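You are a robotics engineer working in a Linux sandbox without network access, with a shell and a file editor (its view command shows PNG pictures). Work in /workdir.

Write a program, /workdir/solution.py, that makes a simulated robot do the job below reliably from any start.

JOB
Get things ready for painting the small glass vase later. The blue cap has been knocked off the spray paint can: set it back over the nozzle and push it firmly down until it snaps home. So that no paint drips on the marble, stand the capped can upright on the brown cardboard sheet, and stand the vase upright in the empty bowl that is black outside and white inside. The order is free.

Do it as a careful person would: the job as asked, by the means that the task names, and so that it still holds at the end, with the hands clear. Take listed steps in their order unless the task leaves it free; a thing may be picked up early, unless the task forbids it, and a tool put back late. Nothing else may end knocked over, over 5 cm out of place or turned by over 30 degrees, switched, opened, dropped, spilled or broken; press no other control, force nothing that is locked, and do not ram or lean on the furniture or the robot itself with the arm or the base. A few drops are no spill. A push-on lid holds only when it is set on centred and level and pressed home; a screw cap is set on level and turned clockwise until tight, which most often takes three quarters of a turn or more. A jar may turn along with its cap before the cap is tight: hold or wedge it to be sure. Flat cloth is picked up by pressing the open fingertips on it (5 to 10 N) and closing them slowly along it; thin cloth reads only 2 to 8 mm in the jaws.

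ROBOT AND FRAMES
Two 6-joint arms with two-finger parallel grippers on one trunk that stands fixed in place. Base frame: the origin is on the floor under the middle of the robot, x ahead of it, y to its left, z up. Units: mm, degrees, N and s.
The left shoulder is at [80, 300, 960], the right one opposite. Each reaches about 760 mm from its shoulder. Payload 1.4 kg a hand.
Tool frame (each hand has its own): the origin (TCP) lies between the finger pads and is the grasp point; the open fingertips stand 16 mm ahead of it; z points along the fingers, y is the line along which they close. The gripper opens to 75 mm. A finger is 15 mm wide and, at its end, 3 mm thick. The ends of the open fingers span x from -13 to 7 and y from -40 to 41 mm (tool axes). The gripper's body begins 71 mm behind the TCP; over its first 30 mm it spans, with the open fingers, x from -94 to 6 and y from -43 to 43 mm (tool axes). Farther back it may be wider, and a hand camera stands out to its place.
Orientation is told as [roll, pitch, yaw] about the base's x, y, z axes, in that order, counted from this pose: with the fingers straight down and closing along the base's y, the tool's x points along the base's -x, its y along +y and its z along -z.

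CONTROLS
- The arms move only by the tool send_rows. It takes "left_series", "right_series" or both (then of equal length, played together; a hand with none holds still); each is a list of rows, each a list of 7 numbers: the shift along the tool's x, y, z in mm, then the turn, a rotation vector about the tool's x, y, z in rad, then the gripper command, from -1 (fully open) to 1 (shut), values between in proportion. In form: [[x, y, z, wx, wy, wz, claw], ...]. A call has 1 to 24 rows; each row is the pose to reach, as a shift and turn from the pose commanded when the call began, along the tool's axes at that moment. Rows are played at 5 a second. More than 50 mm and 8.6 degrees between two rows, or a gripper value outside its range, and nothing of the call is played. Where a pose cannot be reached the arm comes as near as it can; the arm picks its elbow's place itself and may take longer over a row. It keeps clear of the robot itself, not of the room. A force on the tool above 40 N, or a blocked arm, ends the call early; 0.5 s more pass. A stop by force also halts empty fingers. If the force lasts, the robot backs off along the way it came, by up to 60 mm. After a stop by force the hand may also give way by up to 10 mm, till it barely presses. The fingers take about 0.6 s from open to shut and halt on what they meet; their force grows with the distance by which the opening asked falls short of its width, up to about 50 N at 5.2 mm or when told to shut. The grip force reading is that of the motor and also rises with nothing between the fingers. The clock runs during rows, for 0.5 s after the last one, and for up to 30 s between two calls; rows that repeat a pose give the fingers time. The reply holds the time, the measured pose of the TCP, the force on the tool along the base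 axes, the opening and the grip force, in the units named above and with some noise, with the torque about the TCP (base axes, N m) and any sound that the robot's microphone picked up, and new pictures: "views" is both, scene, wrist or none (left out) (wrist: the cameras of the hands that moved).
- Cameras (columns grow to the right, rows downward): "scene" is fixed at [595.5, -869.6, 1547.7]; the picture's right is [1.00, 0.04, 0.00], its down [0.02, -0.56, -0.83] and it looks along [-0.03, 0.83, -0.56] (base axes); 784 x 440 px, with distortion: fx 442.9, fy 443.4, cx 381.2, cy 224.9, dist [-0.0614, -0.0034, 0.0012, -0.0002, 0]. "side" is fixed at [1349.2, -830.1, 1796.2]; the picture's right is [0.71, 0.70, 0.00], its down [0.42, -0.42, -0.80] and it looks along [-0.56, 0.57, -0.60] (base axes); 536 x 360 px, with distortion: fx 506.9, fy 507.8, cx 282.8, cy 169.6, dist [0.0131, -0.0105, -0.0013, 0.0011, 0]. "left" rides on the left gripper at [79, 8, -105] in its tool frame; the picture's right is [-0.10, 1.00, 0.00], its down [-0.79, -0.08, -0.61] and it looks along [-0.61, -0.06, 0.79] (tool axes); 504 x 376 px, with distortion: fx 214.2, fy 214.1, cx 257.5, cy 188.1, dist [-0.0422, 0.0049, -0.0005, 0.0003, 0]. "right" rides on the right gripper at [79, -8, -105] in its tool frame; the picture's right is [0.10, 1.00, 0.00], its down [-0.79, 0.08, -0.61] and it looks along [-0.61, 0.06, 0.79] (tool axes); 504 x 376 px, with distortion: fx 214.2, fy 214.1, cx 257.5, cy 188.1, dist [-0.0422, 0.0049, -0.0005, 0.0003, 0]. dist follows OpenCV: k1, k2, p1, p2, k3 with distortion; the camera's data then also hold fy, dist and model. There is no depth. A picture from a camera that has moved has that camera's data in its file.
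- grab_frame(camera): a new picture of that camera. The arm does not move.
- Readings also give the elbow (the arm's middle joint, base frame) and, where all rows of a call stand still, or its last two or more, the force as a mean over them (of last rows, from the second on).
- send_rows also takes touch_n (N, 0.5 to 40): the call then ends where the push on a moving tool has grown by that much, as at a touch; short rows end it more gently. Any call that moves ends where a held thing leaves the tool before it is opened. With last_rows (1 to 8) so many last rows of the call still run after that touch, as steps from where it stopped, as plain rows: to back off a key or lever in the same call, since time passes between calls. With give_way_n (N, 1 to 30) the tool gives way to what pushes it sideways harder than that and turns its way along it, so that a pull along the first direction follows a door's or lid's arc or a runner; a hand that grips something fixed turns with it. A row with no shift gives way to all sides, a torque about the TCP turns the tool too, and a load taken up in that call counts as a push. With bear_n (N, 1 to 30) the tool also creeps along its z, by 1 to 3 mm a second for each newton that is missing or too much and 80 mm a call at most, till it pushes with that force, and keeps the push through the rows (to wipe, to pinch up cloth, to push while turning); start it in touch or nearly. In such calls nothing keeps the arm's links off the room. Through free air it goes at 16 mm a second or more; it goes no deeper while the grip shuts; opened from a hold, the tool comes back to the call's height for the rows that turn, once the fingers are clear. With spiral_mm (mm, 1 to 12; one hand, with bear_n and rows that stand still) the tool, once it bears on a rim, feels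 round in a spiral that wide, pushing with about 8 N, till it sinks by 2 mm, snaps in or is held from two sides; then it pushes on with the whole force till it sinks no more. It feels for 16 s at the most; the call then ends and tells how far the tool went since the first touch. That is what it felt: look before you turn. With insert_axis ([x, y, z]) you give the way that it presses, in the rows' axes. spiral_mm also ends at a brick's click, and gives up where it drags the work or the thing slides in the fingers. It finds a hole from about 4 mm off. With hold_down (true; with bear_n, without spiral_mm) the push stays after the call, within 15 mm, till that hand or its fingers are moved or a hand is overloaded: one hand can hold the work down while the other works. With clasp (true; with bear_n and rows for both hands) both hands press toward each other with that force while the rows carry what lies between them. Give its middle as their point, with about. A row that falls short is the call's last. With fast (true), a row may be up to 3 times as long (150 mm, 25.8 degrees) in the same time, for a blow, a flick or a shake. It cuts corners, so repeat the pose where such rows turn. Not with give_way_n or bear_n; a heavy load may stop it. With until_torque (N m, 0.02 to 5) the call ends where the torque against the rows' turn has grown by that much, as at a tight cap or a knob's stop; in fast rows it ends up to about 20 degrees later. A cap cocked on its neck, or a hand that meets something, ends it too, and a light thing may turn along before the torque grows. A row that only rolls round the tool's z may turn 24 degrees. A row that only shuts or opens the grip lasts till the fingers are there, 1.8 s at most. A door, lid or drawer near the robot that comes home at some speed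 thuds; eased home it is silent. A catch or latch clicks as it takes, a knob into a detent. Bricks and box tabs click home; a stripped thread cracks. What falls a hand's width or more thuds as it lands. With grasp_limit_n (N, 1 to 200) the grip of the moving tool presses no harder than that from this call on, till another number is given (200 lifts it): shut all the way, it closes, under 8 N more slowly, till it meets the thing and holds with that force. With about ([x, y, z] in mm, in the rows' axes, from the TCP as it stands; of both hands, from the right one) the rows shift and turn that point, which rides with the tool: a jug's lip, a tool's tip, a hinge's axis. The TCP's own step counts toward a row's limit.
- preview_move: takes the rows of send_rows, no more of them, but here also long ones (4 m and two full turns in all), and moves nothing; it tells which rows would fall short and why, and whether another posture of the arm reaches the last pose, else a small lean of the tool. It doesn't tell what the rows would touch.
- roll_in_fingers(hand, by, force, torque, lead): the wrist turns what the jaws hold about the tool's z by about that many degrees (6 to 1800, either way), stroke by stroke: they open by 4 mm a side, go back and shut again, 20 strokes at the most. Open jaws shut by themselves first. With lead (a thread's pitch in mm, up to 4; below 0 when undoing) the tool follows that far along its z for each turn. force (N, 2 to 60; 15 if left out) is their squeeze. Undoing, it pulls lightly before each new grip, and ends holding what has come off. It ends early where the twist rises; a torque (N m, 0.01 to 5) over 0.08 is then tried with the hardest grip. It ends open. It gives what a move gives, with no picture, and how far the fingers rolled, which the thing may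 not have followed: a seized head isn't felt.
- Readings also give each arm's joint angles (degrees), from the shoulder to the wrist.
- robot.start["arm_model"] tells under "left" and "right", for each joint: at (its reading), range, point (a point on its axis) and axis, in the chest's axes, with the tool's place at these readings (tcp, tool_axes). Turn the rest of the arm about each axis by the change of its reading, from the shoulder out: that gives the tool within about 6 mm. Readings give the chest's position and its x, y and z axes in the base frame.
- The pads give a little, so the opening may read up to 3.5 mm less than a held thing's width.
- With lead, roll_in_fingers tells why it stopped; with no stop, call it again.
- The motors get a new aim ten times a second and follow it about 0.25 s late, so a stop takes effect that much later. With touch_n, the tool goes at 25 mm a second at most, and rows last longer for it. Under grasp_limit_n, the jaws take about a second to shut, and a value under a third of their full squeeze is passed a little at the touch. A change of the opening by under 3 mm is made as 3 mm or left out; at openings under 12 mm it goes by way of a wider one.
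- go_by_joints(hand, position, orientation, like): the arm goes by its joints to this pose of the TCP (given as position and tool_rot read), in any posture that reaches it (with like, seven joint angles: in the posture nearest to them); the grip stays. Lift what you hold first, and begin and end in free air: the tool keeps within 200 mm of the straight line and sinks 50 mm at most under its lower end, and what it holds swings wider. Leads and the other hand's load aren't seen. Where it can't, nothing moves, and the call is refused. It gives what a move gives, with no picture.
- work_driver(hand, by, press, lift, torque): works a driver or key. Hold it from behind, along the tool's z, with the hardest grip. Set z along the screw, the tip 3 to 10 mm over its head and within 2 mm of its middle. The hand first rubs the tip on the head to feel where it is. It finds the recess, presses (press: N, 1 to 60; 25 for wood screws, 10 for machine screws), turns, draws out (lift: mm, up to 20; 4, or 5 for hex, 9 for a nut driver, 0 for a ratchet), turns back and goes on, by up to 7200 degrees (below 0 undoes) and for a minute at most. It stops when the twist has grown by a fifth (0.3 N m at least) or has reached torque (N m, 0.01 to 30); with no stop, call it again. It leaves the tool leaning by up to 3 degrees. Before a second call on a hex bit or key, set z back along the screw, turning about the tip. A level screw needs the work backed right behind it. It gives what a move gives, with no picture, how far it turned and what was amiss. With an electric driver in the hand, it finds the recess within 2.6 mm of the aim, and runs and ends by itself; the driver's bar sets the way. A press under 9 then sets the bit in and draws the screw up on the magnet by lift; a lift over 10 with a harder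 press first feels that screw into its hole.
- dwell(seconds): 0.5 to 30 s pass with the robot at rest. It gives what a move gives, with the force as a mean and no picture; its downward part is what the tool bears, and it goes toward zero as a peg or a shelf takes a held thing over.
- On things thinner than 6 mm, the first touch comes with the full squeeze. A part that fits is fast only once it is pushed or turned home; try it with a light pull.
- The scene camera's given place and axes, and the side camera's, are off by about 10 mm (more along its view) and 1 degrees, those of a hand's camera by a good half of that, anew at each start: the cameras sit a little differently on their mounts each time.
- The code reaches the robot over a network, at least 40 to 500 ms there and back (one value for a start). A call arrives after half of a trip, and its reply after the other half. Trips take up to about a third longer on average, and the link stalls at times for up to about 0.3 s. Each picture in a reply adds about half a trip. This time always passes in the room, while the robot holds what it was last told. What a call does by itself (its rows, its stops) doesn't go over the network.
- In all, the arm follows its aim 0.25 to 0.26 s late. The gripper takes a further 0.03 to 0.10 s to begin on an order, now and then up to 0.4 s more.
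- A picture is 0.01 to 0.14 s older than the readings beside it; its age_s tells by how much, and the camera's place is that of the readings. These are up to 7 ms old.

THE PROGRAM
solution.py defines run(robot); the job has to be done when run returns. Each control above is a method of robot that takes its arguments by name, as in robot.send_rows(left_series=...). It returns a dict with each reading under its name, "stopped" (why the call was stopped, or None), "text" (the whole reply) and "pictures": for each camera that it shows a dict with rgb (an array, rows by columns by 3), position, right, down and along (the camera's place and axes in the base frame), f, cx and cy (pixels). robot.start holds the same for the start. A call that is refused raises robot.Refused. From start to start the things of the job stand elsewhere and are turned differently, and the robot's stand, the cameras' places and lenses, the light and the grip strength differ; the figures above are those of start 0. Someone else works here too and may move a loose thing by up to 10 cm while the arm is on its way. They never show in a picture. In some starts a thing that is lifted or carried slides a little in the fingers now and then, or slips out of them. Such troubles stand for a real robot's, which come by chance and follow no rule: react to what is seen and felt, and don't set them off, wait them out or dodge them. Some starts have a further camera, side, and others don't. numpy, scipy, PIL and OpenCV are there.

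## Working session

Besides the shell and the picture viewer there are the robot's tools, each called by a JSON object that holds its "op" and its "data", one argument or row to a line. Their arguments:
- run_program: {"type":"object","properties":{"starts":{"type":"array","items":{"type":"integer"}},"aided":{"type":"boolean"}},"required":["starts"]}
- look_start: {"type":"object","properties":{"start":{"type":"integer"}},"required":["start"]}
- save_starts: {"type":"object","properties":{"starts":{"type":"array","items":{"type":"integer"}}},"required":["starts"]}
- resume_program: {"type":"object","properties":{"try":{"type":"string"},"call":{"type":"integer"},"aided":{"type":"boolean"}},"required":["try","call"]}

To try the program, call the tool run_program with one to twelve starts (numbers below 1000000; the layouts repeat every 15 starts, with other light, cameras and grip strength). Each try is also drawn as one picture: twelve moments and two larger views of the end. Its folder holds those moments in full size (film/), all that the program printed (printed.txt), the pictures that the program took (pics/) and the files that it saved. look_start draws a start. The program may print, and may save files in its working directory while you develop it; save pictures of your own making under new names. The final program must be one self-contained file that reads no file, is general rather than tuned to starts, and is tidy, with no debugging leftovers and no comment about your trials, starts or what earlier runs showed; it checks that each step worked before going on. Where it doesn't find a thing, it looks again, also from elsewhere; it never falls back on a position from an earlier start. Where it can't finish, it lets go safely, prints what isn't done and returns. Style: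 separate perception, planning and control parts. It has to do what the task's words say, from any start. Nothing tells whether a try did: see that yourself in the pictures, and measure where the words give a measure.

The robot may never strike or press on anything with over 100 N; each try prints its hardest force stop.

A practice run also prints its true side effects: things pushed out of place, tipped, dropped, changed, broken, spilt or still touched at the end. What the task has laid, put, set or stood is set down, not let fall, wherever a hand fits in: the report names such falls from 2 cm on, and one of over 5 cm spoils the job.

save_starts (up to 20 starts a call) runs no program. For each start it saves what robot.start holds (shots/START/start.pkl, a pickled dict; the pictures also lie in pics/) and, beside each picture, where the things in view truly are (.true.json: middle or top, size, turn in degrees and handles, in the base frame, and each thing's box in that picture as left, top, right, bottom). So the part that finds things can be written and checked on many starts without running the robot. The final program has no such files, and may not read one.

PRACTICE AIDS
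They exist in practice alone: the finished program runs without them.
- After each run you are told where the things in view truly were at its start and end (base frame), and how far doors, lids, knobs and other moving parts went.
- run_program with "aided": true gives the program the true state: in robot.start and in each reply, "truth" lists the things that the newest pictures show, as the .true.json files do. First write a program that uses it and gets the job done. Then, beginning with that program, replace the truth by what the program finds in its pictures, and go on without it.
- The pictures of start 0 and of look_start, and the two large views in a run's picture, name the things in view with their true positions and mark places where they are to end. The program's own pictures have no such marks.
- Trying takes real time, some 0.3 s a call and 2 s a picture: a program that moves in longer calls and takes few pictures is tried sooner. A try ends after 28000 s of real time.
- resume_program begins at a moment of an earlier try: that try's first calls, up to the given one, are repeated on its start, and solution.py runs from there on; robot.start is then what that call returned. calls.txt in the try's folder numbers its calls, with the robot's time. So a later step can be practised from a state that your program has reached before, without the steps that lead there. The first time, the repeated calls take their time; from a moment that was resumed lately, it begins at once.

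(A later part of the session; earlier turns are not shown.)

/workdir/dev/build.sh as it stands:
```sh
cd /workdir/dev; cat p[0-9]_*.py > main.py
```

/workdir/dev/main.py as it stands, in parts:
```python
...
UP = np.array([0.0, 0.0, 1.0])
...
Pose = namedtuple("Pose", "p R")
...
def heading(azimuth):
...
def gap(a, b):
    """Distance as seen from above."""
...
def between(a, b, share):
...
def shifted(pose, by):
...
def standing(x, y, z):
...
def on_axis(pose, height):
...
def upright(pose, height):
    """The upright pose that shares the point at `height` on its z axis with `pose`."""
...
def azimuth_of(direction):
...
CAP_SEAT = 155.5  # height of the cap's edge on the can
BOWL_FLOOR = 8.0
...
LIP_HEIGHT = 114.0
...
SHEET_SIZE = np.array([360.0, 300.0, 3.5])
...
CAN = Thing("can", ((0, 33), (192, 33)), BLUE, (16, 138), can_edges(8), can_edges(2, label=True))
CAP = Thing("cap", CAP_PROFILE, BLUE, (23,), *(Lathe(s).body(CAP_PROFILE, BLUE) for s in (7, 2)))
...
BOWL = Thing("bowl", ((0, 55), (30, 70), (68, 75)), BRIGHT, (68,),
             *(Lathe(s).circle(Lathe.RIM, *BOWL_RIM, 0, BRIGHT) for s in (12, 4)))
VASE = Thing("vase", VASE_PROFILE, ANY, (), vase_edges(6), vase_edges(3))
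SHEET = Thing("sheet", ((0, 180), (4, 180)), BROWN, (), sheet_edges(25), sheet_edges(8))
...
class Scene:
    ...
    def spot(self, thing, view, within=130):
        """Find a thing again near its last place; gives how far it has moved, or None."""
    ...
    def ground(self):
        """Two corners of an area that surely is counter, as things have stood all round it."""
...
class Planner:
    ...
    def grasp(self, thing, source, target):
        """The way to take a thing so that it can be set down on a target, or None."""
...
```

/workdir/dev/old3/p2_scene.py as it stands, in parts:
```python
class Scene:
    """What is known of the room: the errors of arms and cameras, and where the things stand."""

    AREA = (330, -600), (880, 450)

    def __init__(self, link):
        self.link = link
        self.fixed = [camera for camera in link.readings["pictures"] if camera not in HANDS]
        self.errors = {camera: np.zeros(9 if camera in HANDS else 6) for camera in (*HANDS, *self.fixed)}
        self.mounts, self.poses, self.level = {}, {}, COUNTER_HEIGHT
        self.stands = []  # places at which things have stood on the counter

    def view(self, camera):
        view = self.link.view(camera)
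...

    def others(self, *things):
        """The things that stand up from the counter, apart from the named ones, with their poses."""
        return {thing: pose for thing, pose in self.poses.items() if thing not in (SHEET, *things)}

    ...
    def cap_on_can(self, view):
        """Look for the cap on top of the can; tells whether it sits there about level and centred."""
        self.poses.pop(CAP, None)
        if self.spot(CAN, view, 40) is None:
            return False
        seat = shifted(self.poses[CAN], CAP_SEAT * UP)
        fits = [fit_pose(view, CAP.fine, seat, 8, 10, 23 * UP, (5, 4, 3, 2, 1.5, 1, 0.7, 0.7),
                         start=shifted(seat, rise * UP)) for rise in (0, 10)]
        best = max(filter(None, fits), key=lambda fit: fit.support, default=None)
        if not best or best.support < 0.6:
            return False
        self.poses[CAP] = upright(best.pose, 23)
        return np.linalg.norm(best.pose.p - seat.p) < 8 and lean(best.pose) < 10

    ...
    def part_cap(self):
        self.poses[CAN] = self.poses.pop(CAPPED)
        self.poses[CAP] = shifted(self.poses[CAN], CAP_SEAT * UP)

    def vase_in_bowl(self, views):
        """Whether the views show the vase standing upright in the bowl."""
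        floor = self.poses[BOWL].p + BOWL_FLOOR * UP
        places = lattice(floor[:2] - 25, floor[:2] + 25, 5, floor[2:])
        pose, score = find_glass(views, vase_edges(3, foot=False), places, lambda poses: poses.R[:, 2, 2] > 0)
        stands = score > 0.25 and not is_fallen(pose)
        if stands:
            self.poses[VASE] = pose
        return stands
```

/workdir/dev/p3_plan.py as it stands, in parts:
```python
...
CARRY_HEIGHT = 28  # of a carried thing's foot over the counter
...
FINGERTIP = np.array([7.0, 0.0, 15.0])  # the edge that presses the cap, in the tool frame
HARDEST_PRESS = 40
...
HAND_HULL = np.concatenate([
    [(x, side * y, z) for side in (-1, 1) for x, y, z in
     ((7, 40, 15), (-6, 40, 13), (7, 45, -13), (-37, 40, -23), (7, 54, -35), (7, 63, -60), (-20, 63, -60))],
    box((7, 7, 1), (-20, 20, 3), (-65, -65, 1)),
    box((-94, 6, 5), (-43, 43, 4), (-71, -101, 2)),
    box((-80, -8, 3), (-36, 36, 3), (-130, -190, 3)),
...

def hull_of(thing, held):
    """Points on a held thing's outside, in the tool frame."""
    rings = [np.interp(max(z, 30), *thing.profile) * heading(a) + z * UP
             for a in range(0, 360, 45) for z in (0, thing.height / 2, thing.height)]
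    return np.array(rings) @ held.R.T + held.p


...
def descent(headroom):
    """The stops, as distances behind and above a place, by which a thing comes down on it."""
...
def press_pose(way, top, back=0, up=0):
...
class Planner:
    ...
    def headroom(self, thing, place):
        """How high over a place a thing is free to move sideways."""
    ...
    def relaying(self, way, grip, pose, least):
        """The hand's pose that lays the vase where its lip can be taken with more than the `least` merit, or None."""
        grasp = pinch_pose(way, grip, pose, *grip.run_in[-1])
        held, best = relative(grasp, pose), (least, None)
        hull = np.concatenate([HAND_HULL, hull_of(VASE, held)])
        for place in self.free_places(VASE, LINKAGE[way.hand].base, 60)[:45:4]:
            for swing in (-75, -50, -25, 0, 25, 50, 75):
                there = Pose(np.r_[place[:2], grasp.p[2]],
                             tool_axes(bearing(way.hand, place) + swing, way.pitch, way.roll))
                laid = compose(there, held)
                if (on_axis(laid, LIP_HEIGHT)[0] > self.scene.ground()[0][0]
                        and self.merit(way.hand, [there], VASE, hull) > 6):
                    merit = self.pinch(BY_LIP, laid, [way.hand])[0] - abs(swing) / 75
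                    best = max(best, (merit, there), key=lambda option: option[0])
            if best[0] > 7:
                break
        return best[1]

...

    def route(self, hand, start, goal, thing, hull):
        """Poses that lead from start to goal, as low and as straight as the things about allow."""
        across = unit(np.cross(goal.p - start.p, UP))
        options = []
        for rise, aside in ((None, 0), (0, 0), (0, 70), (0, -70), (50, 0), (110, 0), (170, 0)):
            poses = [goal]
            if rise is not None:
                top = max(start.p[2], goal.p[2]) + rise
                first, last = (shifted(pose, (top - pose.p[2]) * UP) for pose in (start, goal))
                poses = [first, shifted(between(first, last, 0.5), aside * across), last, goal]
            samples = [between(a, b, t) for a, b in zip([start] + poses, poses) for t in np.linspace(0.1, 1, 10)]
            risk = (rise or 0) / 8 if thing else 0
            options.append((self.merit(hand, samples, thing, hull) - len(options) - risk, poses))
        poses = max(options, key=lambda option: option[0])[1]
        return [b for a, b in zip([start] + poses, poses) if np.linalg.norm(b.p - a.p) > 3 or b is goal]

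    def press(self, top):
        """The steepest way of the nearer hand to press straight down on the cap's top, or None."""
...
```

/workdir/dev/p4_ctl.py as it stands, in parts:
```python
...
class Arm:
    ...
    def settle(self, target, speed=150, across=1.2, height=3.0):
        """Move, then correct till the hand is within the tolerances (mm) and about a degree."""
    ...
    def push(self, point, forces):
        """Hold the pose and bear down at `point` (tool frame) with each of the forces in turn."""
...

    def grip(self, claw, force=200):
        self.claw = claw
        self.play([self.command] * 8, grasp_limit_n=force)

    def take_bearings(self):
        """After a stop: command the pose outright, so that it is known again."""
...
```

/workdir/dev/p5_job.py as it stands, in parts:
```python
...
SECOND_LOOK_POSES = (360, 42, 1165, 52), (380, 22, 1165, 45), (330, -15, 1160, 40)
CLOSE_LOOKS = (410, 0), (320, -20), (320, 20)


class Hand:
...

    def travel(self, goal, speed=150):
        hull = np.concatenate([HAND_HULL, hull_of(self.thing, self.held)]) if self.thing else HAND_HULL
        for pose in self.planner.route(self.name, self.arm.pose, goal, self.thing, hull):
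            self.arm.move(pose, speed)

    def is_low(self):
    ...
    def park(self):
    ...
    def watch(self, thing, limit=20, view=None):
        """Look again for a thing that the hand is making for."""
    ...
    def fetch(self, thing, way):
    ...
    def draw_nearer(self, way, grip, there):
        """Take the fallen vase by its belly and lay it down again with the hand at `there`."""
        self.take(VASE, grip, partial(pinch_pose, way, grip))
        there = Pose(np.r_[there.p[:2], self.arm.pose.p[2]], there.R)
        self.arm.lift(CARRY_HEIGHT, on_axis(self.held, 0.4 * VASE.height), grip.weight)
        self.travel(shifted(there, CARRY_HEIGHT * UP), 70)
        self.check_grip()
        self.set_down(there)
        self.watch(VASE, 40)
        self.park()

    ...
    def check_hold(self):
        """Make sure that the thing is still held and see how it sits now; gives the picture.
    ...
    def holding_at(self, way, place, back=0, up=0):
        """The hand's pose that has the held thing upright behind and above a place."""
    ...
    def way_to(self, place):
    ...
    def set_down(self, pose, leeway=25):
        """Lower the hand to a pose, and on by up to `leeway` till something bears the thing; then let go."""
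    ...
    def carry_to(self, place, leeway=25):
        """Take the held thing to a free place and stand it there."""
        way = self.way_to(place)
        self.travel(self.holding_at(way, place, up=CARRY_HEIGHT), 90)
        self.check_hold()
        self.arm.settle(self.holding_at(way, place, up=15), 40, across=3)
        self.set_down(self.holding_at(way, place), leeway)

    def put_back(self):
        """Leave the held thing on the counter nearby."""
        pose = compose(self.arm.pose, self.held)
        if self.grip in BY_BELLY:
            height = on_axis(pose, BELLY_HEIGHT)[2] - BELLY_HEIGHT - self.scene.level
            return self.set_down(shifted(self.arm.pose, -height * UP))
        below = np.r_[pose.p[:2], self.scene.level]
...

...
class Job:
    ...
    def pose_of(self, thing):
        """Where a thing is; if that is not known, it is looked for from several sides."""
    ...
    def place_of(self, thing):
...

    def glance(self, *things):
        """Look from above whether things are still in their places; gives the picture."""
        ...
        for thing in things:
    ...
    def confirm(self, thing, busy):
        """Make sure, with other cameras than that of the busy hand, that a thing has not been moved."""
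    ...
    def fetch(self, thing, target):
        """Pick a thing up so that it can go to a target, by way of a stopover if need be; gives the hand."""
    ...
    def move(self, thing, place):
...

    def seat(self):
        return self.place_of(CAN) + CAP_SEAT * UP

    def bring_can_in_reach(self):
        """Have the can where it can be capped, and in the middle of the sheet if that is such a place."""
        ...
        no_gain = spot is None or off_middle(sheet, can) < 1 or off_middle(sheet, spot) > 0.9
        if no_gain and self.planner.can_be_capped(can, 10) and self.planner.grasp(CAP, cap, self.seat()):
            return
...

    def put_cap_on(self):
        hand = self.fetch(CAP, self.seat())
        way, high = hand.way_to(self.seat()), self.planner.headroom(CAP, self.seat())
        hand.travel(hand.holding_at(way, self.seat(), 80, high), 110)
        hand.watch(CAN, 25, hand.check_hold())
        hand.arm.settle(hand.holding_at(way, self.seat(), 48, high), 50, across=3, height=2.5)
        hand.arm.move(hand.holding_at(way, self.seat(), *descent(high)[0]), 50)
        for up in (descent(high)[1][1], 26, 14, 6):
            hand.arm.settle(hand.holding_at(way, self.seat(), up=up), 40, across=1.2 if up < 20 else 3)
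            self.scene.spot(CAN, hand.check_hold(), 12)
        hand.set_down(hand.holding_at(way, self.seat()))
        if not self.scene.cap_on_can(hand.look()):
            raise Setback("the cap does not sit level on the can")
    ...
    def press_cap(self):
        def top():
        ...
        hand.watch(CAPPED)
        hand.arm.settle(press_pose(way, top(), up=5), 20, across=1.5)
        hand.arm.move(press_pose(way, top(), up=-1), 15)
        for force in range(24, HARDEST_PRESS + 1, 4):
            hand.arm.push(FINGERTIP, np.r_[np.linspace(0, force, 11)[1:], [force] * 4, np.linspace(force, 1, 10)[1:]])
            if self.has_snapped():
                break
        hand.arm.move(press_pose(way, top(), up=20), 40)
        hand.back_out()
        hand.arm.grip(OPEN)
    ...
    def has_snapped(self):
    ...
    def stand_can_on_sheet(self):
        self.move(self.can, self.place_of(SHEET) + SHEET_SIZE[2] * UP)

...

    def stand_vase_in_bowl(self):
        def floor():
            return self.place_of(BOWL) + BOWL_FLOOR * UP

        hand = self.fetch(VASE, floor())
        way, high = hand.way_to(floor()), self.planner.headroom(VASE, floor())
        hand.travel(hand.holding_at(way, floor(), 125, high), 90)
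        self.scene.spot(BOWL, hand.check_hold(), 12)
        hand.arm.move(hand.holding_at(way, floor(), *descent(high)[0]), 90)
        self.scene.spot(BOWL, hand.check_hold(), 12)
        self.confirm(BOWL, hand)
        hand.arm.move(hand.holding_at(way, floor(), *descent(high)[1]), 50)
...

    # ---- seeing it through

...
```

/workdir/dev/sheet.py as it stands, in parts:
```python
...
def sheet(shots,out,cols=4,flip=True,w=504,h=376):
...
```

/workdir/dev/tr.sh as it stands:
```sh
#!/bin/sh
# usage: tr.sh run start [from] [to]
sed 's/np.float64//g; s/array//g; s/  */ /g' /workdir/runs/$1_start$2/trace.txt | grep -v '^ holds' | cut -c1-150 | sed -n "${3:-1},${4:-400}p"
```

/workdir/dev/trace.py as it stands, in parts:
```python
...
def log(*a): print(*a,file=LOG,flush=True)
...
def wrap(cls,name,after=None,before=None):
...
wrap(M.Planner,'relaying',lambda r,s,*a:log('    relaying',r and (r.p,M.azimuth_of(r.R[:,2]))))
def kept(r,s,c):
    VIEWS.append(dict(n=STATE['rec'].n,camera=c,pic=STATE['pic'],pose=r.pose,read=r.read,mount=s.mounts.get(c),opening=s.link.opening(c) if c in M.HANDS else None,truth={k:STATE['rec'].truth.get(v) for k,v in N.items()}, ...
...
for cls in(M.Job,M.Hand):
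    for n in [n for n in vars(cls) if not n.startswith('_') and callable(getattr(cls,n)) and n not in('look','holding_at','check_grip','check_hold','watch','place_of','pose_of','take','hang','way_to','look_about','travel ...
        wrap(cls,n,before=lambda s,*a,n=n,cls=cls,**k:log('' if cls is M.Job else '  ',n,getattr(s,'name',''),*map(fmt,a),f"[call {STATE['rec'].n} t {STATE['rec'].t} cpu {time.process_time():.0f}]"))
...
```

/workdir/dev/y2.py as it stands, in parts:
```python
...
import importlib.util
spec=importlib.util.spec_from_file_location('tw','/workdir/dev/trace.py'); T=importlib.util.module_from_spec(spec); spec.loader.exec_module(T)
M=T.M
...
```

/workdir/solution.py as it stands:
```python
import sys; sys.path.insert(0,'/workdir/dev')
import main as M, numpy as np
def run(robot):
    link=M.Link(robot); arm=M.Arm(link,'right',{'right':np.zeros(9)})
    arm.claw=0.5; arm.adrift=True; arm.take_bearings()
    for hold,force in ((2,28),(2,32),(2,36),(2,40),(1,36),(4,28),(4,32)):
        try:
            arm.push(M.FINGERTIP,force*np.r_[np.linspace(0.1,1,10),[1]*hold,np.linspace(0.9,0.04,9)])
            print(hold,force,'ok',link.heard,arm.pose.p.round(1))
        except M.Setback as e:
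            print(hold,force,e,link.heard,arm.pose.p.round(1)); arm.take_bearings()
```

```bash
cd /workdir/dev; mkdir -p old4; cp p[0-9]_*.py old4/; python3 - <<'E'
import re
def sub(f,a,b):
    s=open(f).read(); assert s.count(a)==1,(f,a,s.count(a)); open(f,'w').write(s.replace(a,b))
sub('p4_ctl.py','''    def grip(self, claw, force=200):''','''    def press(self, point, force):
        """Bear down briefly at `point` (tool frame); where the robot calls the arm blocked, that ends the press."""
        try:
            self.push(point, force * np.r_[np.linspace(0.15, 1, 9), 1, 1, np.linspace(0.9, 0.04, 9)])
        except Setback:
            self.take_bearings()

    def grip(self, claw, force=200):''')
sub('p5_job.py','''        hand.arm.settle(press_pose(way, top(), up=5), 20, across=1.5)
        hand.arm.move(press_pose(way, top(), up=-1), 15)
        for force in range(24, HARDEST_PRESS + 1, 4):
            hand.arm.push(FINGERTIP, np.r_[np.linspace(0, force, 11)[1:], [force] * 4, np.linspace(force, 1, 10)[1:]])
            if self.has_snapped():
''','''        for force in range(24, HARDEST_PRESS + 1, 4):
            hand.arm.settle(press_pose(way, top(), up=5), 20, across=1.5)
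            hand.arm.move(press_pose(way, top(), up=-1), 15)
            hand.arm.press(FINGERTIP, force)
            if self.has_snapped():
''')
sub('p5_job.py','''    def travel(self, goal, speed=150):
        hull = np.concatenate([HAND_HULL, hull_of(self.thing, self.held)]) if self.thing else HAND_HULL
        for pose in self.planner.route(self.name, self.arm.pose, goal, self.thing, hull):
            self.arm.move(pose, speed)
''','''    def hull(self):
        return hull_with(self.thing, self.held) if self.thing else HAND_HULL

    def travel(self, goal):
        for pose in self.planner.route(self.name, self.arm.pose, goal, self.thing, self.hull()):
            self.arm.move(pose, CARRY_SPEED if self.thing else 150)
''')
sub('p5_job.py','self.travel(shifted(there, CARRY_HEIGHT * UP), 70)','self.travel(shifted(there, CARRY_HEIGHT * UP))')
sub('p5_job.py','self.travel(self.holding_at(way, place, up=CARRY_HEIGHT), 90)','self.travel(self.holding_at(way, place, up=CARRY_HEIGHT))')
sub('p5_job.py','''    def put_back(self):''','''    def carry_beside(self, way, place, base):
        """Take the held thing, low over the counter, to the side of the thing that it is to go on."""
        over = self.holding_at(way, place, up=self.planner.headroom(self.thing, place))
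        low = self.holding_at(way, np.r_[place[:2], self.scene.level], up=CARRY_HEIGHT)
        self.travel(self.planner.staging(self.name, self.arm.pose, low, over, self.thing, base, self.hull()))

    def carry_over(self, way, place):
        """Raise the held thing, and bring it over a place that is beside it."""
        over = self.holding_at(way, place, *descent(self.planner.headroom(self.thing, place))[0])
        self.arm.settle(Pose(np.r_[self.arm.pose.p[:2], over.p[2]], over.R), CARRY_SPEED, across=8)
        self.check_hold()
        self.arm.move(over, CARRY_SPEED)

    def put_back(self):''')
sub('p5_job.py','''        hand.travel(hand.holding_at(way, self.seat(), 80, high), 110)
        hand.watch(CAN, 25, hand.check_hold())
        hand.arm.settle(hand.holding_at(way, self.seat(), 48, high), 50, across=3, height=2.5)
        hand.arm.move(hand.holding_at(way, self.seat(), *descent(high)[0]), 50)
''','''        hand.carry_beside(way, self.seat(), CAN)
        hand.watch(CAN, 25, hand.check_hold())
        hand.carry_over(way, self.seat())
''')
sub('p5_job.py','''        hand.travel(hand.holding_at(way, floor(), 125, high), 90)
        self.scene.spot(BOWL, hand.check_hold(), 12)
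        hand.arm.move(hand.holding_at(way, floor(), *descent(high)[0]), 90)
''','''        hand.carry_beside(way, floor(), BOWL)
        self.confirm(BOWL, hand)
        hand.carry_over(way, floor())
''')
sub('p5_job.py','''CLOSE_LOOKS = (410, 0), (320, -20), (320, 20)
''','''CLOSE_LOOKS = (410, 0), (320, -20), (320, 20)
CARRY_SPEED = 60
''')
sub('p3_plan.py','''def hull_of(thing, held):
    """Points on a held thing's outside, in the tool frame."""''','''def hull_with(thing, held):
    """Points on the outside of the hand and of the thing that it holds, in the tool frame."""''')
sub('p3_plan.py','return np.array(rings) @ held.R.T + held.p','return np.concatenate([HAND_HULL, np.array(rings) @ held.R.T + held.p])')
sub('p3_plan.py','hull = np.concatenate([HAND_HULL, hull_of(VASE, held)])','hull = hull_with(VASE, held)')
sub('p3_plan.py','''            risk = (rise or 0) / 8 if thing else 0
''','''            risk = (rise or 0) / 8 + max(0, 20 - min(map(self.inland, samples))) if thing else 0
''')
sub('p3_plan.py','''    def route(self,''','''    def inland(self, pose):
        """How far a pose lies, at the least, from the counter's front edge."""
        return pose.p[0] - self.scene.ground()[0][0]

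    def staging(self, hand, start, low, over, thing, base, hull):
        """The pose, as high as `low`, from which a thing is best raised beside its base to come `over` it."""
        options = []
        for angle, room in product(range(105, 256, 15), (20, 32)):
            aside = (base.radius + thing.radius + room) * heading(azimuth_of(over.R[:, 2]) + angle)
            foot, head = shifted(low, aside), shifted(over, aside)
            merit = min(14, self.merit(hand, [between(foot, head, t) for t in (0, 0.3, 0.6, 1)], thing, hull))
            options.append((merit + min(self.inland(foot), 120) / 12 - gap(start.p, foot.p) / 30 - room / 12, foot))
        return max(options, key=lambda option: option[0])[1]

    def route(self,''')
sub('p5_job.py','''on_axis(laid''','''on_axis(laid''') if 0 else None
sub('p3_plan.py','''                if (on_axis(laid, LIP_HEIGHT)[0] > self.scene.ground()[0][0]
                        and self.merit(way.hand, [there], VASE, hull) > 6):''','''                if (self.inland(upright(laid, LIP_HEIGHT)) > 0
                        and self.merit(way.hand, [there], VASE, hull) > 6):''')
E
sed -i "s/'has_surveyed','holds'/'has_surveyed','hull','holds'/" trace.py
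python3 - <<'E'
s=open('/workdir/dev/trace.py').read()
s=s.replace("def kept(","wrap(M.Planner,'staging',lambda r,s,h,a,low,*k:log('    staging',a.p.round(),r.p.round(),'aside',(r.p-low.p).round()[:2]))\ndef kept(")
open('/workdir/dev/trace.py','w').write(s)
E
sh build.sh; python3 -c "import main"; cp trace.py ../solution.py; cat sum.py
```

```text
import sys,glob,re,numpy as np
for d in sorted(glob.glob(f'/workdir/runs/{sys.argv[1]}_*'),key=lambda s:int(s.split('start')[1])):
    L=open(d+'/trace.txt').read().split('\n'); e=[l for l in L if l.startswith('END')][0]
    T={m[0]:np.array(m[1:4],float).tolist()+[m[4]] for m in re.findall(r'(\w+): T (-?\d+),(-?\d+),(\d+) /(\w+)',e)}
    df=lambda a,b:(np.array(T[a][:3])-T[b][:3]).astype(int).tolist()
    print(d.split('start')[1],'cap',df('cap','can'),'can',df('can','sheet'),'vase',df('vase','bowl'),'tilts',T['can'][3],T['cap'][3],T['vase'][3],'press',[l.split()[1] for l in L if re.match(r' +push [2-5]\d',l)],'o',sorted(set(re.findall(r'in_hand vase.* o (\S+)','\n'.join(L)))),[l[6:70] for l in L if l.startswith('PRINT')])
```

```bash
cd /workdir/dev; python3 - <<'E'
def sub(f,a,b,n=1):
    s=open(f).read(); assert s.count(a)==n,(f,a,s.count(a)); open(f,'w').write(s.replace(a,b))
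f='p5_job.py'
s=open(f).read()
a=s.index('    def carry_beside('); b=s.index('    def put_back(')
s=s[:a]+'''    def holding_over(self, way, base, back=0, up=0):
        """The hand's pose that has the held thing behind and above its seat on another thing."""
        return self.holding_at(way, self.scene.seat(base), back, up)

    def carry_beside(self, base):
        """Take the held thing, low over the counter, to the side of the thing that it is to go on; gives the way."""
        seat = self.scene.seat(base)
        way = self.way_to(seat)
        low = self.holding_at(way, np.r_[seat[:2], self.scene.level], up=CARRY_HEIGHT)
        over = self.holding_at(way, seat, up=self.planner.headroom(self.thing, seat))
        self.travel(self.planner.staging(self.name, self.arm.pose, low, over, self.thing, base, self.hull()))
        return way

    def carry_over(self, way, base):
        """Raise the held thing and bring it over its seat on the thing beside it."""
        first, second = descent(self.planner.headroom(self.thing, self.scene.seat(base)))
        over = self.holding_over(way, base, *first)
        self.arm.settle(Pose(np.r_[self.arm.pose.p[:2], over.p[2]], over.R), CARRY_SPEED, across=8)
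        for stop in (first, second):
            self.scene.spot(base, self.check_hold(), 12)
            self.arm.move(self.holding_over(way, base, *stop), CARRY_SPEED)

'''+s[b:]
a=s.index('    def put_cap_on('); b=s.index('        if not self.scene.cap_on_can(')
s=s[:a]+'''    def put_cap_on(self):
        hand = self.fetch(CAP, self.seat(CAN))
        way = hand.carry_beside(CAN)
        hand.watch(CAN, 25, hand.check_hold())
        hand.carry_over(way, CAN)
        for up in (26, 14, 6):
            self.scene.spot(CAN, hand.check_hold(), 12)
            hand.arm.settle(hand.holding_over(way, CAN, up=up), 40, across=1.2 if up < 20 else 3)
        self.scene.spot(CAN, hand.check_hold(), 12)
        hand.set_down(hand.holding_over(way, CAN))
'''+s[b:]
a=s.index('    def stand_vase_in_bowl('); b=s.index('    # ---- seeing it through')
s=s[:a]+'''    def stand_vase_in_bowl(self):
        hand = self.fetch(VASE, self.seat(BOWL))
        way = hand.carry_beside(BOWL)
        self.confirm(BOWL, hand)
        hand.carry_over(way, BOWL)
        self.confirm(BOWL, hand)
        hand.arm.settle(hand.holding_over(way, BOWL, up=18), 50, across=2)
        hand.set_down(hand.holding_over(way, BOWL))
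        hand.park()

'''+s[b:]
open(f,'w').write(s)
sub(f,'''    def seat(self):
        return self.place_of(CAN) + CAP_SEAT * UP

''','')
sub(f,'''    def glance(self,''','''    def seat(self, base):
        self.pose_of(base)
        return self.scene.seat(base)

    def glance(self,''')
sub(f,'self.planner.grasp(CAP, cap, self.seat())','self.planner.grasp(CAP, cap, self.seat(CAN))')
sub(f,'self.move(self.can, self.place_of(SHEET) + SHEET_SIZE[2] * UP)','self.move(self.can, self.seat(SHEET))')
f='p2_scene.py'
sub(f,'''    AREA = (330, -600), (880, 450)
''','''    AREA = (330, -600), (880, 450)
    SEATS = {CAN: CAP_SEAT, BOWL: BOWL_FLOOR, SHEET: SHEET_SIZE[2]}
''')
sub(f,'''    def others(self,''','''    def seat(self, base):
        """The place that a thing takes on the can, in the bowl or on the sheet."""
        return self.poses[base].p + self.SEATS[base] * UP

    def others(self,''')
sub(f,'''        seat = shifted(self.poses[CAN], CAP_SEAT * UP)
''','''        seat = standing(*self.seat(CAN))
''')
sub(f,'self.poses[CAP] = shifted(self.poses[CAN], CAP_SEAT * UP)','self.poses[CAP] = standing(*self.seat(CAN))')
sub(f,'floor = self.poses[BOWL].p + BOWL_FLOOR * UP','floor = self.seat(BOWL)')
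E
sed -i "s/'has_surveyed','hull'/'has_surveyed','holding_over','hull'/" trace.py; sh build.sh; python3 -c "import main"; cp trace.py ../solution.py; grep -c "sight bowl 0.00" ../runs/031_*/trace.txt | tr '\n' ' ' | sed 's/..\/runs\/031_start//g; s/\/trace.txt//g'
```

```text
27:2 28:1 29:2 30:2 31:2 32:2 33:2 34:2 35:2 36:2 37:2 38:3 
```

{"op": "run_program", "data": {
  "starts": [33,22,1,5,4,39,40,41],
  "aided": true
}}

```text
start 33: the program ran to its end; ended at 636 s after 390 calls; force stops 0; side effects: none; picture: runs/034_start33/film.png
truly, at the start (base frame, mm): spray paint can middle [624.0, -171.0, 998.0], turned -75.0 degrees; spray card top [702.0, -400.0, 913.0], turned -3.0 degrees; bud vase middle [564.0, 101.0, 968.0], turned -87.0 degrees; cereal bowl middle [723.0, 60.0, 944.0], turned -90.0 degrees; scrap cardboard sheet middle [702.0, -400.0, 912.0], turned -3.0 degrees; lid middle [620.0, -70.0, 933.0], turned -90.0 degrees; spray button middle [624.0, -171.0, 1096.0], slid to -0.0 (shut 0.0, open 3.0); left pot cupboard door middle [552.0, 331.0, 484.0], turned to 0.0 degrees (shut 0.0, open 108.0)
truly, at the end (base frame, mm): spray paint can middle [704.0, -397.0, 1002.0], turned -91.0 degrees; spray card top [702.0, -400.0, 913.0], turned -3.0 degrees; bud vase middle [729.0, 48.0, 976.0], turned -92.0 degrees; cereal bowl middle [723.0, 60.0, 944.0], turned -90.0 degrees; lid middle [704.0, -397.0, 1091.0], turned -113.0 degrees; scrap cardboard sheet middle [702.0, -400.0, 912.0], turned -3.0 degrees
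truly, parts that move: spray button slides from 0 (shut) to 3 (open) mm: -0 at the start, -0 to -0 on the way, -0 at the end; left pot cupboard door turns from 0 (shut) to 108 (open) degrees: 0 at the start, 0 to 0 on the way, 0 at the end; top tool unit drawer slides from 0 (shut) to 475 (open) mm: 0 at the start, 0 to 0 on the way, 0 at the end; kitchen scale tare button slides from 0 (shut) to 2 (open) mm: -0 at the start, -0 to -0 on the way, -0 at the end
>> 133 ['heard: snap']
Setback: the capped can is not where it was
Setback: the capped can is not where it was
>> 298 ['stopped in row 12 (left hand): the held thing left the tool; the commanded pose is now the measured one']
Setback: stopped in row 12 (left hand): the held thing left the tool; the commanded pose is now the measured one
Done.

start 22: the program ran to its end; ended at 449 s after 262 calls; force stops 0; side effects: none; picture: runs/034_start22/film.png
truly, at the start (base frame, mm): spray paint can middle [558.0, -64.0, 998.0], turned 59.0 degrees; spray card top [713.0, -317.0, 913.0], turned -178.0 degrees; bud vase middle [534.0, 220.0, 968.0], turned -135.0 degrees; cereal bowl middle [711.0, 260.0, 944.0], turned 36.0 degrees; scrap cardboard sheet middle [713.0, -317.0, 912.0], turned -178.0 degrees; spray button middle [558.0, -64.0, 1096.0], slid to -0.0 (shut 0.0, open 3.0); lid middle [620.0, 30.0, 933.0], turned -90.0 degrees; potting scoop middle [650.0, -650.0, 931.0], turned 0.0 degrees; top tool unit drawer middle [749.0, -517.0, 771.0], slid to 0.0 (shut 0.0, open 475.0)
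truly, at the end (base frame, mm): spray paint can middle [711.0, -314.0, 1002.0], turned 32.0 degrees; spray card top [713.0, -317.0, 913.0], turned -178.0 degrees; bud vase middle [700.0, 257.0, 976.0], turned -126.0 degrees; cereal bowl middle [711.0, 260.0, 944.0], turned 36.0 degrees; lid middle [711.0, -314.0, 1091.0], turned -119.0 degrees; scrap cardboard sheet middle [713.0, -317.0, 912.0], turned -178.0 degrees
truly, parts that move: spray button slides from 0 (shut) to 3 (open) mm: -0 at the start, -0 to -0 on the way, -0 at the end; top tool unit drawer slides from 0 (shut) to 475 (open) mm: 0 at the start, 0 to 0 on the way, 0 at the end; kitchen scale tare button slides from 0 (shut) to 2 (open) mm: -0 at the start, -0 to -0 on the way, -0 at the end
>> 137 ['heard: snap']
Done.

start 1: the program ran to its end; ended at 328 s after 198 calls; force stops 0; side effects: none; picture: runs/034_start1/film.png
truly, at the start (base frame, mm): spray paint can middle [493.0, -118.0, 998.0], turned 122.0 degrees; spray card top [645.0, -345.0, 913.0], turned 0.0 degrees; bud vase middle [488.0, 81.0, 968.0], turned -139.0 degrees; cereal bowl middle [696.0, 52.0, 944.0], turned 177.0 degrees; scrap cardboard sheet middle [645.0, -345.0, 912.0], turned 0.0 degrees; spray button middle [493.0, -118.0, 1096.0], slid to -0.0 (shut 0.0, open 3.0); lid middle [570.0, -20.0, 933.0], turned -90.0 degrees; top tool unit drawer middle [699.0, -567.0, 771.0], slid to 0.0 (shut 0.0, open 475.0); left pot cupboard door middle [502.0, 381.0, 484.0], turned to 0.0 degrees (shut 0.0, open 108.0); potting scoop middle [600.0, -700.0, 931.0], turned 0.0 degrees
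truly, at the end (base frame, mm): spray paint can middle [604.0, -343.0, 1002.0], turned 95.0 degrees; spray card top [645.0, -345.0, 913.0], turned 0.0 degrees; bud vase middle [688.0, 48.0, 976.0], turned -133.0 degrees; cereal bowl middle [696.0, 52.0, 944.0], turned 177.0 degrees; lid middle [604.0, -343.0, 1091.0], turned -121.0 degrees; scrap cardboard sheet middle [645.0, -345.0, 912.0], turned 0.0 degrees
truly, parts that move: spray button slides from 0 (shut) to 3 (open) mm: -0 at the start, -0 to -0 on the way, -0 at the end; top tool unit drawer slides from 0 (shut) to 475 (open) mm: 0 at the start, 0 to 0 on the way, 0 at the end; left pot cupboard door turns from 0 (shut) to 108 (open) degrees: 0 at the start, 0 to 0 on the way, 0 at the end; kitchen scale tare button slides from 0 (shut) to 2 (open) mm: -0 at the start, -0 to -0 on the way, -0 at the end
>> 126 ['heard: snap']
Done.

start 5: the program ran to its end; ended at 292 s after 201 calls; force stops 0; side effects: none; picture: runs/034_start5/film.png
truly, at the start (base frame, mm): spray paint can middle [505.0, -114.0, 998.0], turned -135.0 degrees; spray card top [645.0, -345.0, 913.0], turned 0.0 degrees; bud vase middle [520.0, 191.0, 968.0], turned -61.0 degrees; cereal bowl middle [671.0, 164.0, 944.0], turned -83.0 degrees; scrap cardboard sheet middle [645.0, -345.0, 912.0], turned 0.0 degrees; spray button middle [505.0, -114.0, 1096.0], slid to -0.0 (shut 0.0, open 3.0); lid middle [570.0, -20.0, 933.0], turned -90.0 degrees; top tool unit drawer middle [699.0, -567.0, 771.0], slid to 0.0 (shut 0.0, open 475.0); left pot cupboard door middle [502.0, 381.0, 484.0], turned to 0.0 degrees (shut 0.0, open 108.0); potting scoop middle [600.0, -700.0, 931.0], turned 0.0 degrees
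truly, at the end (base frame, mm): spray paint can middle [604.0, -343.0, 1002.0], turned -157.0 degrees; spray card top [645.0, -345.0, 913.0], turned 0.0 degrees; bud vase middle [680.0, 154.0, 976.0], turned -60.0 degrees; cereal bowl middle [671.0, 164.0, 944.0], turned -83.0 degrees; lid middle [604.0, -343.0, 1091.0], turned -121.0 degrees; scrap cardboard sheet middle [645.0, -345.0, 912.0], turned 0.0 degrees
truly, parts that move: spray button slides from 0 (shut) to 3 (open) mm: -0 at the start, -0 to -0 on the way, -0 at the end; top tool unit drawer slides from 0 (shut) to 475 (open) mm: 0 at the start, 0 to 0 on the way, 0 at the end; left pot cupboard door turns from 0 (shut) to 108 (open) degrees: 0 at the start, 0 to 0 on the way, 0 at the end; kitchen scale tare button slides from 0 (shut) to 2 (open) mm: -0 at the start, -0 to -0 on the way, -0 at the end
>> 126 ['heard: snap']
Done.

start 4: the program ran to its end; ended at 348 s after 216 calls; force stops 0; side effects: none; picture: runs/034_start4/film.png
truly, at the start (base frame, mm): spray paint can middle [531.0, -155.0, 998.0], turned -101.0 degrees; spray card top [545.0, -345.0, 913.0], turned 0.0 degrees; bud vase middle [561.0, 76.0, 968.0], turned 90.0 degrees; cereal bowl middle [548.0, 254.0, 944.0], turned 147.0 degrees; scrap cardboard sheet middle [545.0, -345.0, 912.0], turned 0.0 degrees; lid middle [470.0, -20.0, 933.0], turned -90.0 degrees; spray button middle [531.0, -155.0, 1096.0], slid to -0.0 (shut 0.0, open 3.0); left pot cupboard door middle [402.0, 381.0, 484.0], turned to 0.0 degrees (shut 0.0, open 108.0)
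truly, at the end (base frame, mm): spray paint can middle [541.0, -342.0, 1002.0], turned -123.0 degrees; spray card top [545.0, -345.0, 913.0], turned 0.0 degrees; bud vase middle [549.0, 253.0, 976.0], turned 104.0 degrees; cereal bowl middle [548.0, 254.0, 944.0], turned 147.0 degrees; lid middle [541.0, -342.0, 1092.0], turned -138.0 degrees; scrap cardboard sheet middle [545.0, -345.0, 912.0], turned 0.0 degrees; clay plant pot middle [730.0, 400.0, 969.0], turned -90.0 degrees
truly, parts that move: spray button slides from 0 (shut) to 3 (open) mm: -0 at the start, -0 to -0 on the way, -0 at the end; left pot cupboard door turns from 0 (shut) to 108 (open) degrees: 0 at the start, 0 to 0 on the way, 0 at the end; top tool unit drawer slides from 0 (shut) to 475 (open) mm: 0 at the start, 0 to 0 on the way, 0 at the end; kitchen scale tare button slides from 0 (shut) to 2 (open) mm: -0 at the start, -0 to -0 on the way, -0 at the end
>> 129 ['heard: snap']
Done.

start 39: the program ran to its end; ended at 296 s after 199 calls; force stops 0; side effects: none; picture: runs/034_start39/film.png
truly, at the start (base frame, mm): spray paint can middle [617.0, -141.0, 998.0], turned 25.0 degrees; spray card top [575.0, -385.0, 913.0], turned 87.0 degrees; bud vase middle [496.0, 183.0, 968.0], turned 9.0 degrees; cereal bowl middle [710.0, 104.0, 944.0], turned 164.0 degrees; scrap cardboard sheet middle [575.0, -385.0, 912.0], turned 87.0 degrees; lid middle [570.0, -20.0, 933.0], turned -90.0 degrees; spray button middle [617.0, -141.0, 1096.0], slid to -0.0 (shut 0.0, open 3.0); left pot cupboard door middle [502.0, 381.0, 484.0], turned to 0.0 degrees (shut 0.0, open 108.0)
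truly, at the end (base frame, mm): spray paint can middle [574.0, -381.0, 1002.0], turned 0.0 degrees; spray card top [575.0, -385.0, 913.0], turned 87.0 degrees; bud vase middle [714.0, 99.0, 976.0], turned 13.0 degrees; cereal bowl middle [710.0, 104.0, 944.0], turned 164.0 degrees; lid middle [574.0, -381.0, 1091.0], turned -128.0 degrees; scrap cardboard sheet middle [575.0, -385.0, 912.0], turned 87.0 degrees
truly, parts that move: spray button slides from 0 (shut) to 3 (open) mm: -0 at the start, -0 to -0 on the way, -0 at the end; left pot cupboard door turns from 0 (shut) to 108 (open) degrees: 0 at the start, 0 to 0 on the way, 0 at the end; top tool unit drawer slides from 0 (shut) to 475 (open) mm: 0 at the start, 0 to 0 on the way, 0 at the end; kitchen scale tare button slides from 0 (shut) to 2 (open) mm: -0 at the start, -0 to -0 on the way, -0 at the end
>> 127 ['heard: snap']
Done.

start 40: the program ran to its end; ended at 232 s after 156 calls; force stops 0; side effects: none; picture: runs/034_start40/film.png
truly, at the start (base frame, mm): spray paint can middle [669.0, -108.0, 998.0], turned -70.0 degrees; spray card top [645.0, -345.0, 913.0], turned 0.0 degrees; bud vase middle [558.0, 185.0, 968.0], turned 149.0 degrees; cereal bowl middle [709.0, 83.0, 944.0], turned -84.0 degrees; scrap cardboard sheet middle [645.0, -345.0, 912.0], turned 0.0 degrees; lid middle [570.0, -20.0, 933.0], turned -90.0 degrees; spray button middle [669.0, -108.0, 1096.0], slid to -0.0 (shut 0.0, open 3.0); top tool unit drawer middle [699.0, -567.0, 771.0], slid to 0.0 (shut 0.0, open 475.0); left pot cupboard door middle [502.0, 381.0, 484.0], turned to 0.0 degrees (shut 0.0, open 108.0); potting scoop middle [600.0, -700.0, 931.0], turned 0.0 degrees
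truly, at the end (base frame, mm): spray paint can middle [626.0, -337.0, 1002.0], turned -92.0 degrees; spray card top [645.0, -345.0, 913.0], turned 0.0 degrees; bud vase middle [558.0, 185.0, 968.0], turned 149.0 degrees; cereal bowl middle [753.0, 49.0, 944.0], turned -83.0 degrees; spray button middle [626.0, -337.0, 1100.0], slid to -0.0 (shut 0.0, open 3.0); lid middle [626.0, -337.0, 1091.0], turned -117.0 degrees; scrap cardboard sheet middle [645.0, -345.0, 912.0], turned 0.0 degrees
truly, parts that move: spray button slides from 0 (shut) to 3 (open) mm: -0 at the start, -0 to -0 on the way, -0 at the end; top tool unit drawer slides from 0 (shut) to 475 (open) mm: 0 at the start, 0 to 0 on the way, 0 at the end; left pot cupboard door turns from 0 (shut) to 108 (open) degrees: 0 at the start, 0 to 0 on the way, 0 at the end; kitchen scale tare button slides from 0 (shut) to 2 (open) mm: -0 at the start, -0 to -0 on the way, -0 at the end
>> 130 ['heard: snap']
Setback: no hand can take the vase from where it stands to its place
Setback: no hand can take the vase from where it stands to its place
Setback: no hand can take the vase from where it stands to its place
Not done: the vase does not stand in the bowl

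start 41: the program ran to its end; ended at 371 s after 207 calls; force stops 0; side effects: none; picture: runs/034_start41/film.png
truly, at the start (base frame, mm): spray paint can middle [563.0, 25.0, 998.0], turned 22.0 degrees; spray card top [483.0, -223.0, 913.0], turned -3.0 degrees; bud vase middle [389.0, 234.0, 968.0], turned 123.0 degrees; cereal bowl middle [546.0, 240.0, 944.0], turned -4.0 degrees; lid middle [420.0, 130.0, 933.0], turned -90.0 degrees; potting scoop middle [450.0, -550.0, 931.0], turned 0.0 degrees; scrap cardboard sheet middle [483.0, -223.0, 912.0], turned -3.0 degrees; spray button middle [563.0, 25.0, 1096.0], slid to -0.0 (shut 0.0, open 3.0); kitchen scale tare button middle [624.0, -535.0, 929.0], slid to -0.0 (shut 0.0, open 2.0); top tool unit drawer middle [549.0, -417.0, 771.0], slid to 0.0 (shut 0.0, open 475.0); ball of twine middle [620.0, -660.0, 945.0], turned -90.0 degrees
truly, at the end (base frame, mm): spray paint can middle [475.0, -227.0, 1002.0], turned -1.0 degrees; spray card top [483.0, -223.0, 913.0], turned -3.0 degrees; bud vase middle [389.0, 234.0, 968.0], turned 123.0 degrees; cereal bowl middle [546.0, 240.0, 944.0], turned -4.0 degrees; lid middle [475.0, -227.0, 1091.0], turned -130.0 degrees; scrap cardboard sheet middle [483.0, -223.0, 912.0], turned -3.0 degrees; potting scoop middle [450.0, -550.0, 931.0], turned 0.0 degrees; kitchen scale tare button middle [624.0, -535.0, 929.0], slid to -0.0 (shut 0.0, open 2.0)
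truly, parts that move: spray button slides from 0 (shut) to 3 (open) mm: -0 at the start, -0 to -0 on the way, -0 at the end; kitchen scale tare button slides from 0 (shut) to 2 (open) mm: -0 at the start, -0 to -0 on the way, -0 at the end; top tool unit drawer slides from 0 (shut) to 475 (open) mm: 0 at the start, 0 to 0 on the way, 0 at the end
>> 141 ['heard: snap']
Setback: the vase lies where no hand can take its lip
Setback: the vase lies where no hand can take its lip
Setback: the vase lies where no hand can take its lip
Not done: the vase does not stand in the bowl
```

```bash
cd /workdir/dev; sh tr.sh 034 40 | sed -n '2,4p'; sh tr.sh 034 40 | grep -A30 'press_cap' | tail -24; echo ======; sh tr.sh 034 41 | sed -n '2,6p';  sh tr.sh 034 41 | grep -A40 'vase_is_in_bowl' | head -44
```

```text
 cal 909.3 {'left': ([-0.4, -0.8, 0.4, -3.3, 0. , 0.1, -5. , -0.8, 2.3]), 'right': ([-1.2, 0.1, -0.2, 3.5, -1.6, 1.3, 17.3, 1.3, -0. ])} [('can', ([ 6
 search sheet [ 648.8 -343.8 906.5] T 645,-345,910 /0 
 search vase [562. 187. 909.3] T 558,185,910 /0 rival 0.44 [562. 187. 909.3]
 can_is_on_sheet [call 136 t 208.1 cpu 79]
 glance sheet capped can [call 136 t 208.1 cpu 79]
 v33 ri sight sheet 0.92 [ 647.9 -345.8 908.3] T 645,-345,910 /0 
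 v33 ri sight capped can 0.97 [ 631.2 -337.1 911.6] T 626,-337,913 /0 
 vase_is_in_bowl [call 140 t 211.0 cpu 80]
 glance bowl [call 140 t 211.0 cpu 80]
 v34 le sight bowl 1.00 [754.9 50.4 910.3] T 753,49,910 /0 
 stand_vase_in_bowl [call 144 t 216.2 cpu 80]
 fetch vase [754.9 50.4 918.3] [call 144 t 216.2 cpu 80]
PRINT Setback: no hand can take the vase from where it stands to its place
 vase_is_in_bowl [call 144 t 216.2 cpu 81]
 glance bowl [call 144 t 216.2 cpu 81]
 v35 le sight bowl 1.00 [753.7 50.8 910.5] T 753,49,910 /0 
 stand_vase_in_bowl [call 148 t 222.2 cpu 81]
 fetch vase [753.7 50.8 918.5] [call 148 t 222.2 cpu 81]
PRINT Setback: no hand can take the vase from where it stands to its place
 vase_is_in_bowl [call 148 t 222.2 cpu 82]
 glance bowl [call 148 t 222.2 cpu 82]
 v36 le sight bowl 1.00 [753. 50.6 910.5] T 753,49,910 /0 
 stand_vase_in_bowl [call 152 t 227.9 cpu 82]
 fetch vase [753. 50.6 918.5] [call 152 t 227.9 cpu 82]
PRINT Setback: no hand can take the vase from where it stands to its place
 can_is_on_sheet [call 152 t 227.9 cpu 82]
 glance sheet capped can [call 152 t 227.9 cpu 82]
======
 cal 910.6 {'left': ([-0.2, -1.1, 2.1, 0.4, 1. , 0.1, 2.5, -0.9, 5.1]), 'right': ([-0.1, 0. , -0.8, 1.5, -1.1, 1. , 5.6, 0.3, -2.7])} [('can', ([559. 
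 search sheet [ 481.3 -223.6 912. ] T 483,-223,910 /0 
 search vase mid [ 774. -259.7 939.2] lean 100 az -39 T 389,234,910 /0 rival 0.26 mid [ 774. -259.7 939.2] lean 100 az -39
 look_closely [ 755. -244. 943.6] [call 32 t 42.3 cpu 75]
 search vase None T 389,234,910 /0 rival 0.25 mid [ 771.6 -267.3 940.2] lean 100 az -45
 vase_is_in_bowl [call 151 t 260.8 cpu 93]
 glance bowl [call 151 t 260.8 cpu 93]
 v40 le sight bowl 1.00 [541.5 240.9 910.4] T 546,240,910 /0 
 vase_in_bowl False rival 0.08 [567.5 255.9 918.4] T 389,234,910 /0
 stand_vase_in_bowl [call 157 t 265.9 cpu 95]
 fetch vase [541.5 240.9 918.4] [call 157 t 265.9 cpu 95]
 search vase mid [812.6 173.5 937.2] lean 100 az -1 T 389,234,910 /0 rival 0.32 mid [812.6 173.5 937.2] lean 100 az -1
 look_closely [788. 174. 941.6] [call 179 t 294.0 cpu 125]
 search vase mid [822.6 175. 936.2] lean 100 az 2 T 389,234,910 /0 rival 0.37 mid [822.6 175. 936.2] lean 100 az 2
 stand_vase_up [call 195 t 344.4 cpu 135]
 pinch 111 -inf None
 draw_vase_nearer -inf [call 195 t 344.4 cpu 135]
 pinch 30 -inf None
 pinch 17 -inf None
 pinch 111 -inf None
PRINT Setback: the vase lies where no hand can take its lip
 vase_is_in_bowl [call 195 t 344.4 cpu 135]
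 glance bowl [call 195 t 344.4 cpu 135]
 v57 le sight bowl 1.00 [542.2 241.3 910.3] T 546,240,910 /0 
 stand_vase_in_bowl [call 199 t 359.7 cpu 135]
 fetch vase [542.2 241.3 918.3] [call 199 t 359.7 cpu 135]
 stand_vase_up [call 199 t 359.7 cpu 135]
 pinch 111 -inf None
 draw_vase_nearer -inf [call 199 t 359.7 cpu 135]
 pinch 30 -inf None
 pinch 17 -inf None
 pinch 111 -inf None
PRINT Setback: the vase lies where no hand can take its lip
 vase_is_in_bowl [call 199 t 359.7 cpu 135]
 glance bowl [call 199 t 359.7 cpu 135]
 v58 le sight bowl 1.00 [541.8 240.8 910.3] T 546,240,910 /0 
 stand_vase_in_bowl [call 203 t 364.8 cpu 136]
 fetch vase [541.8 240.8 918.3] [call 203 t 364.8 cpu 136]
 stand_vase_up [call 203 t 364.8 cpu 136]
 pinch 111 -inf None
 draw_vase_nearer -inf [call 203 t 364.8 cpu 136]
 pinch 30 -inf None
 pinch 17 -inf None
 pinch 111 -inf None
PRINT Setback: the vase lies where no hand can take its lip
 can_is_on_sheet [call 203 t 364.8 cpu 136]
 glance sheet capped can [call 203 t 364.8 cpu 136]
 v59 ri sight sheet 0.87 [ 482.3 -217.7 909. ] T 483,-223,910 /0 
 v59 ri sight capped can 0.90 [ 475.5 -222.2 912.7] T 475,-227,913 /0 
```

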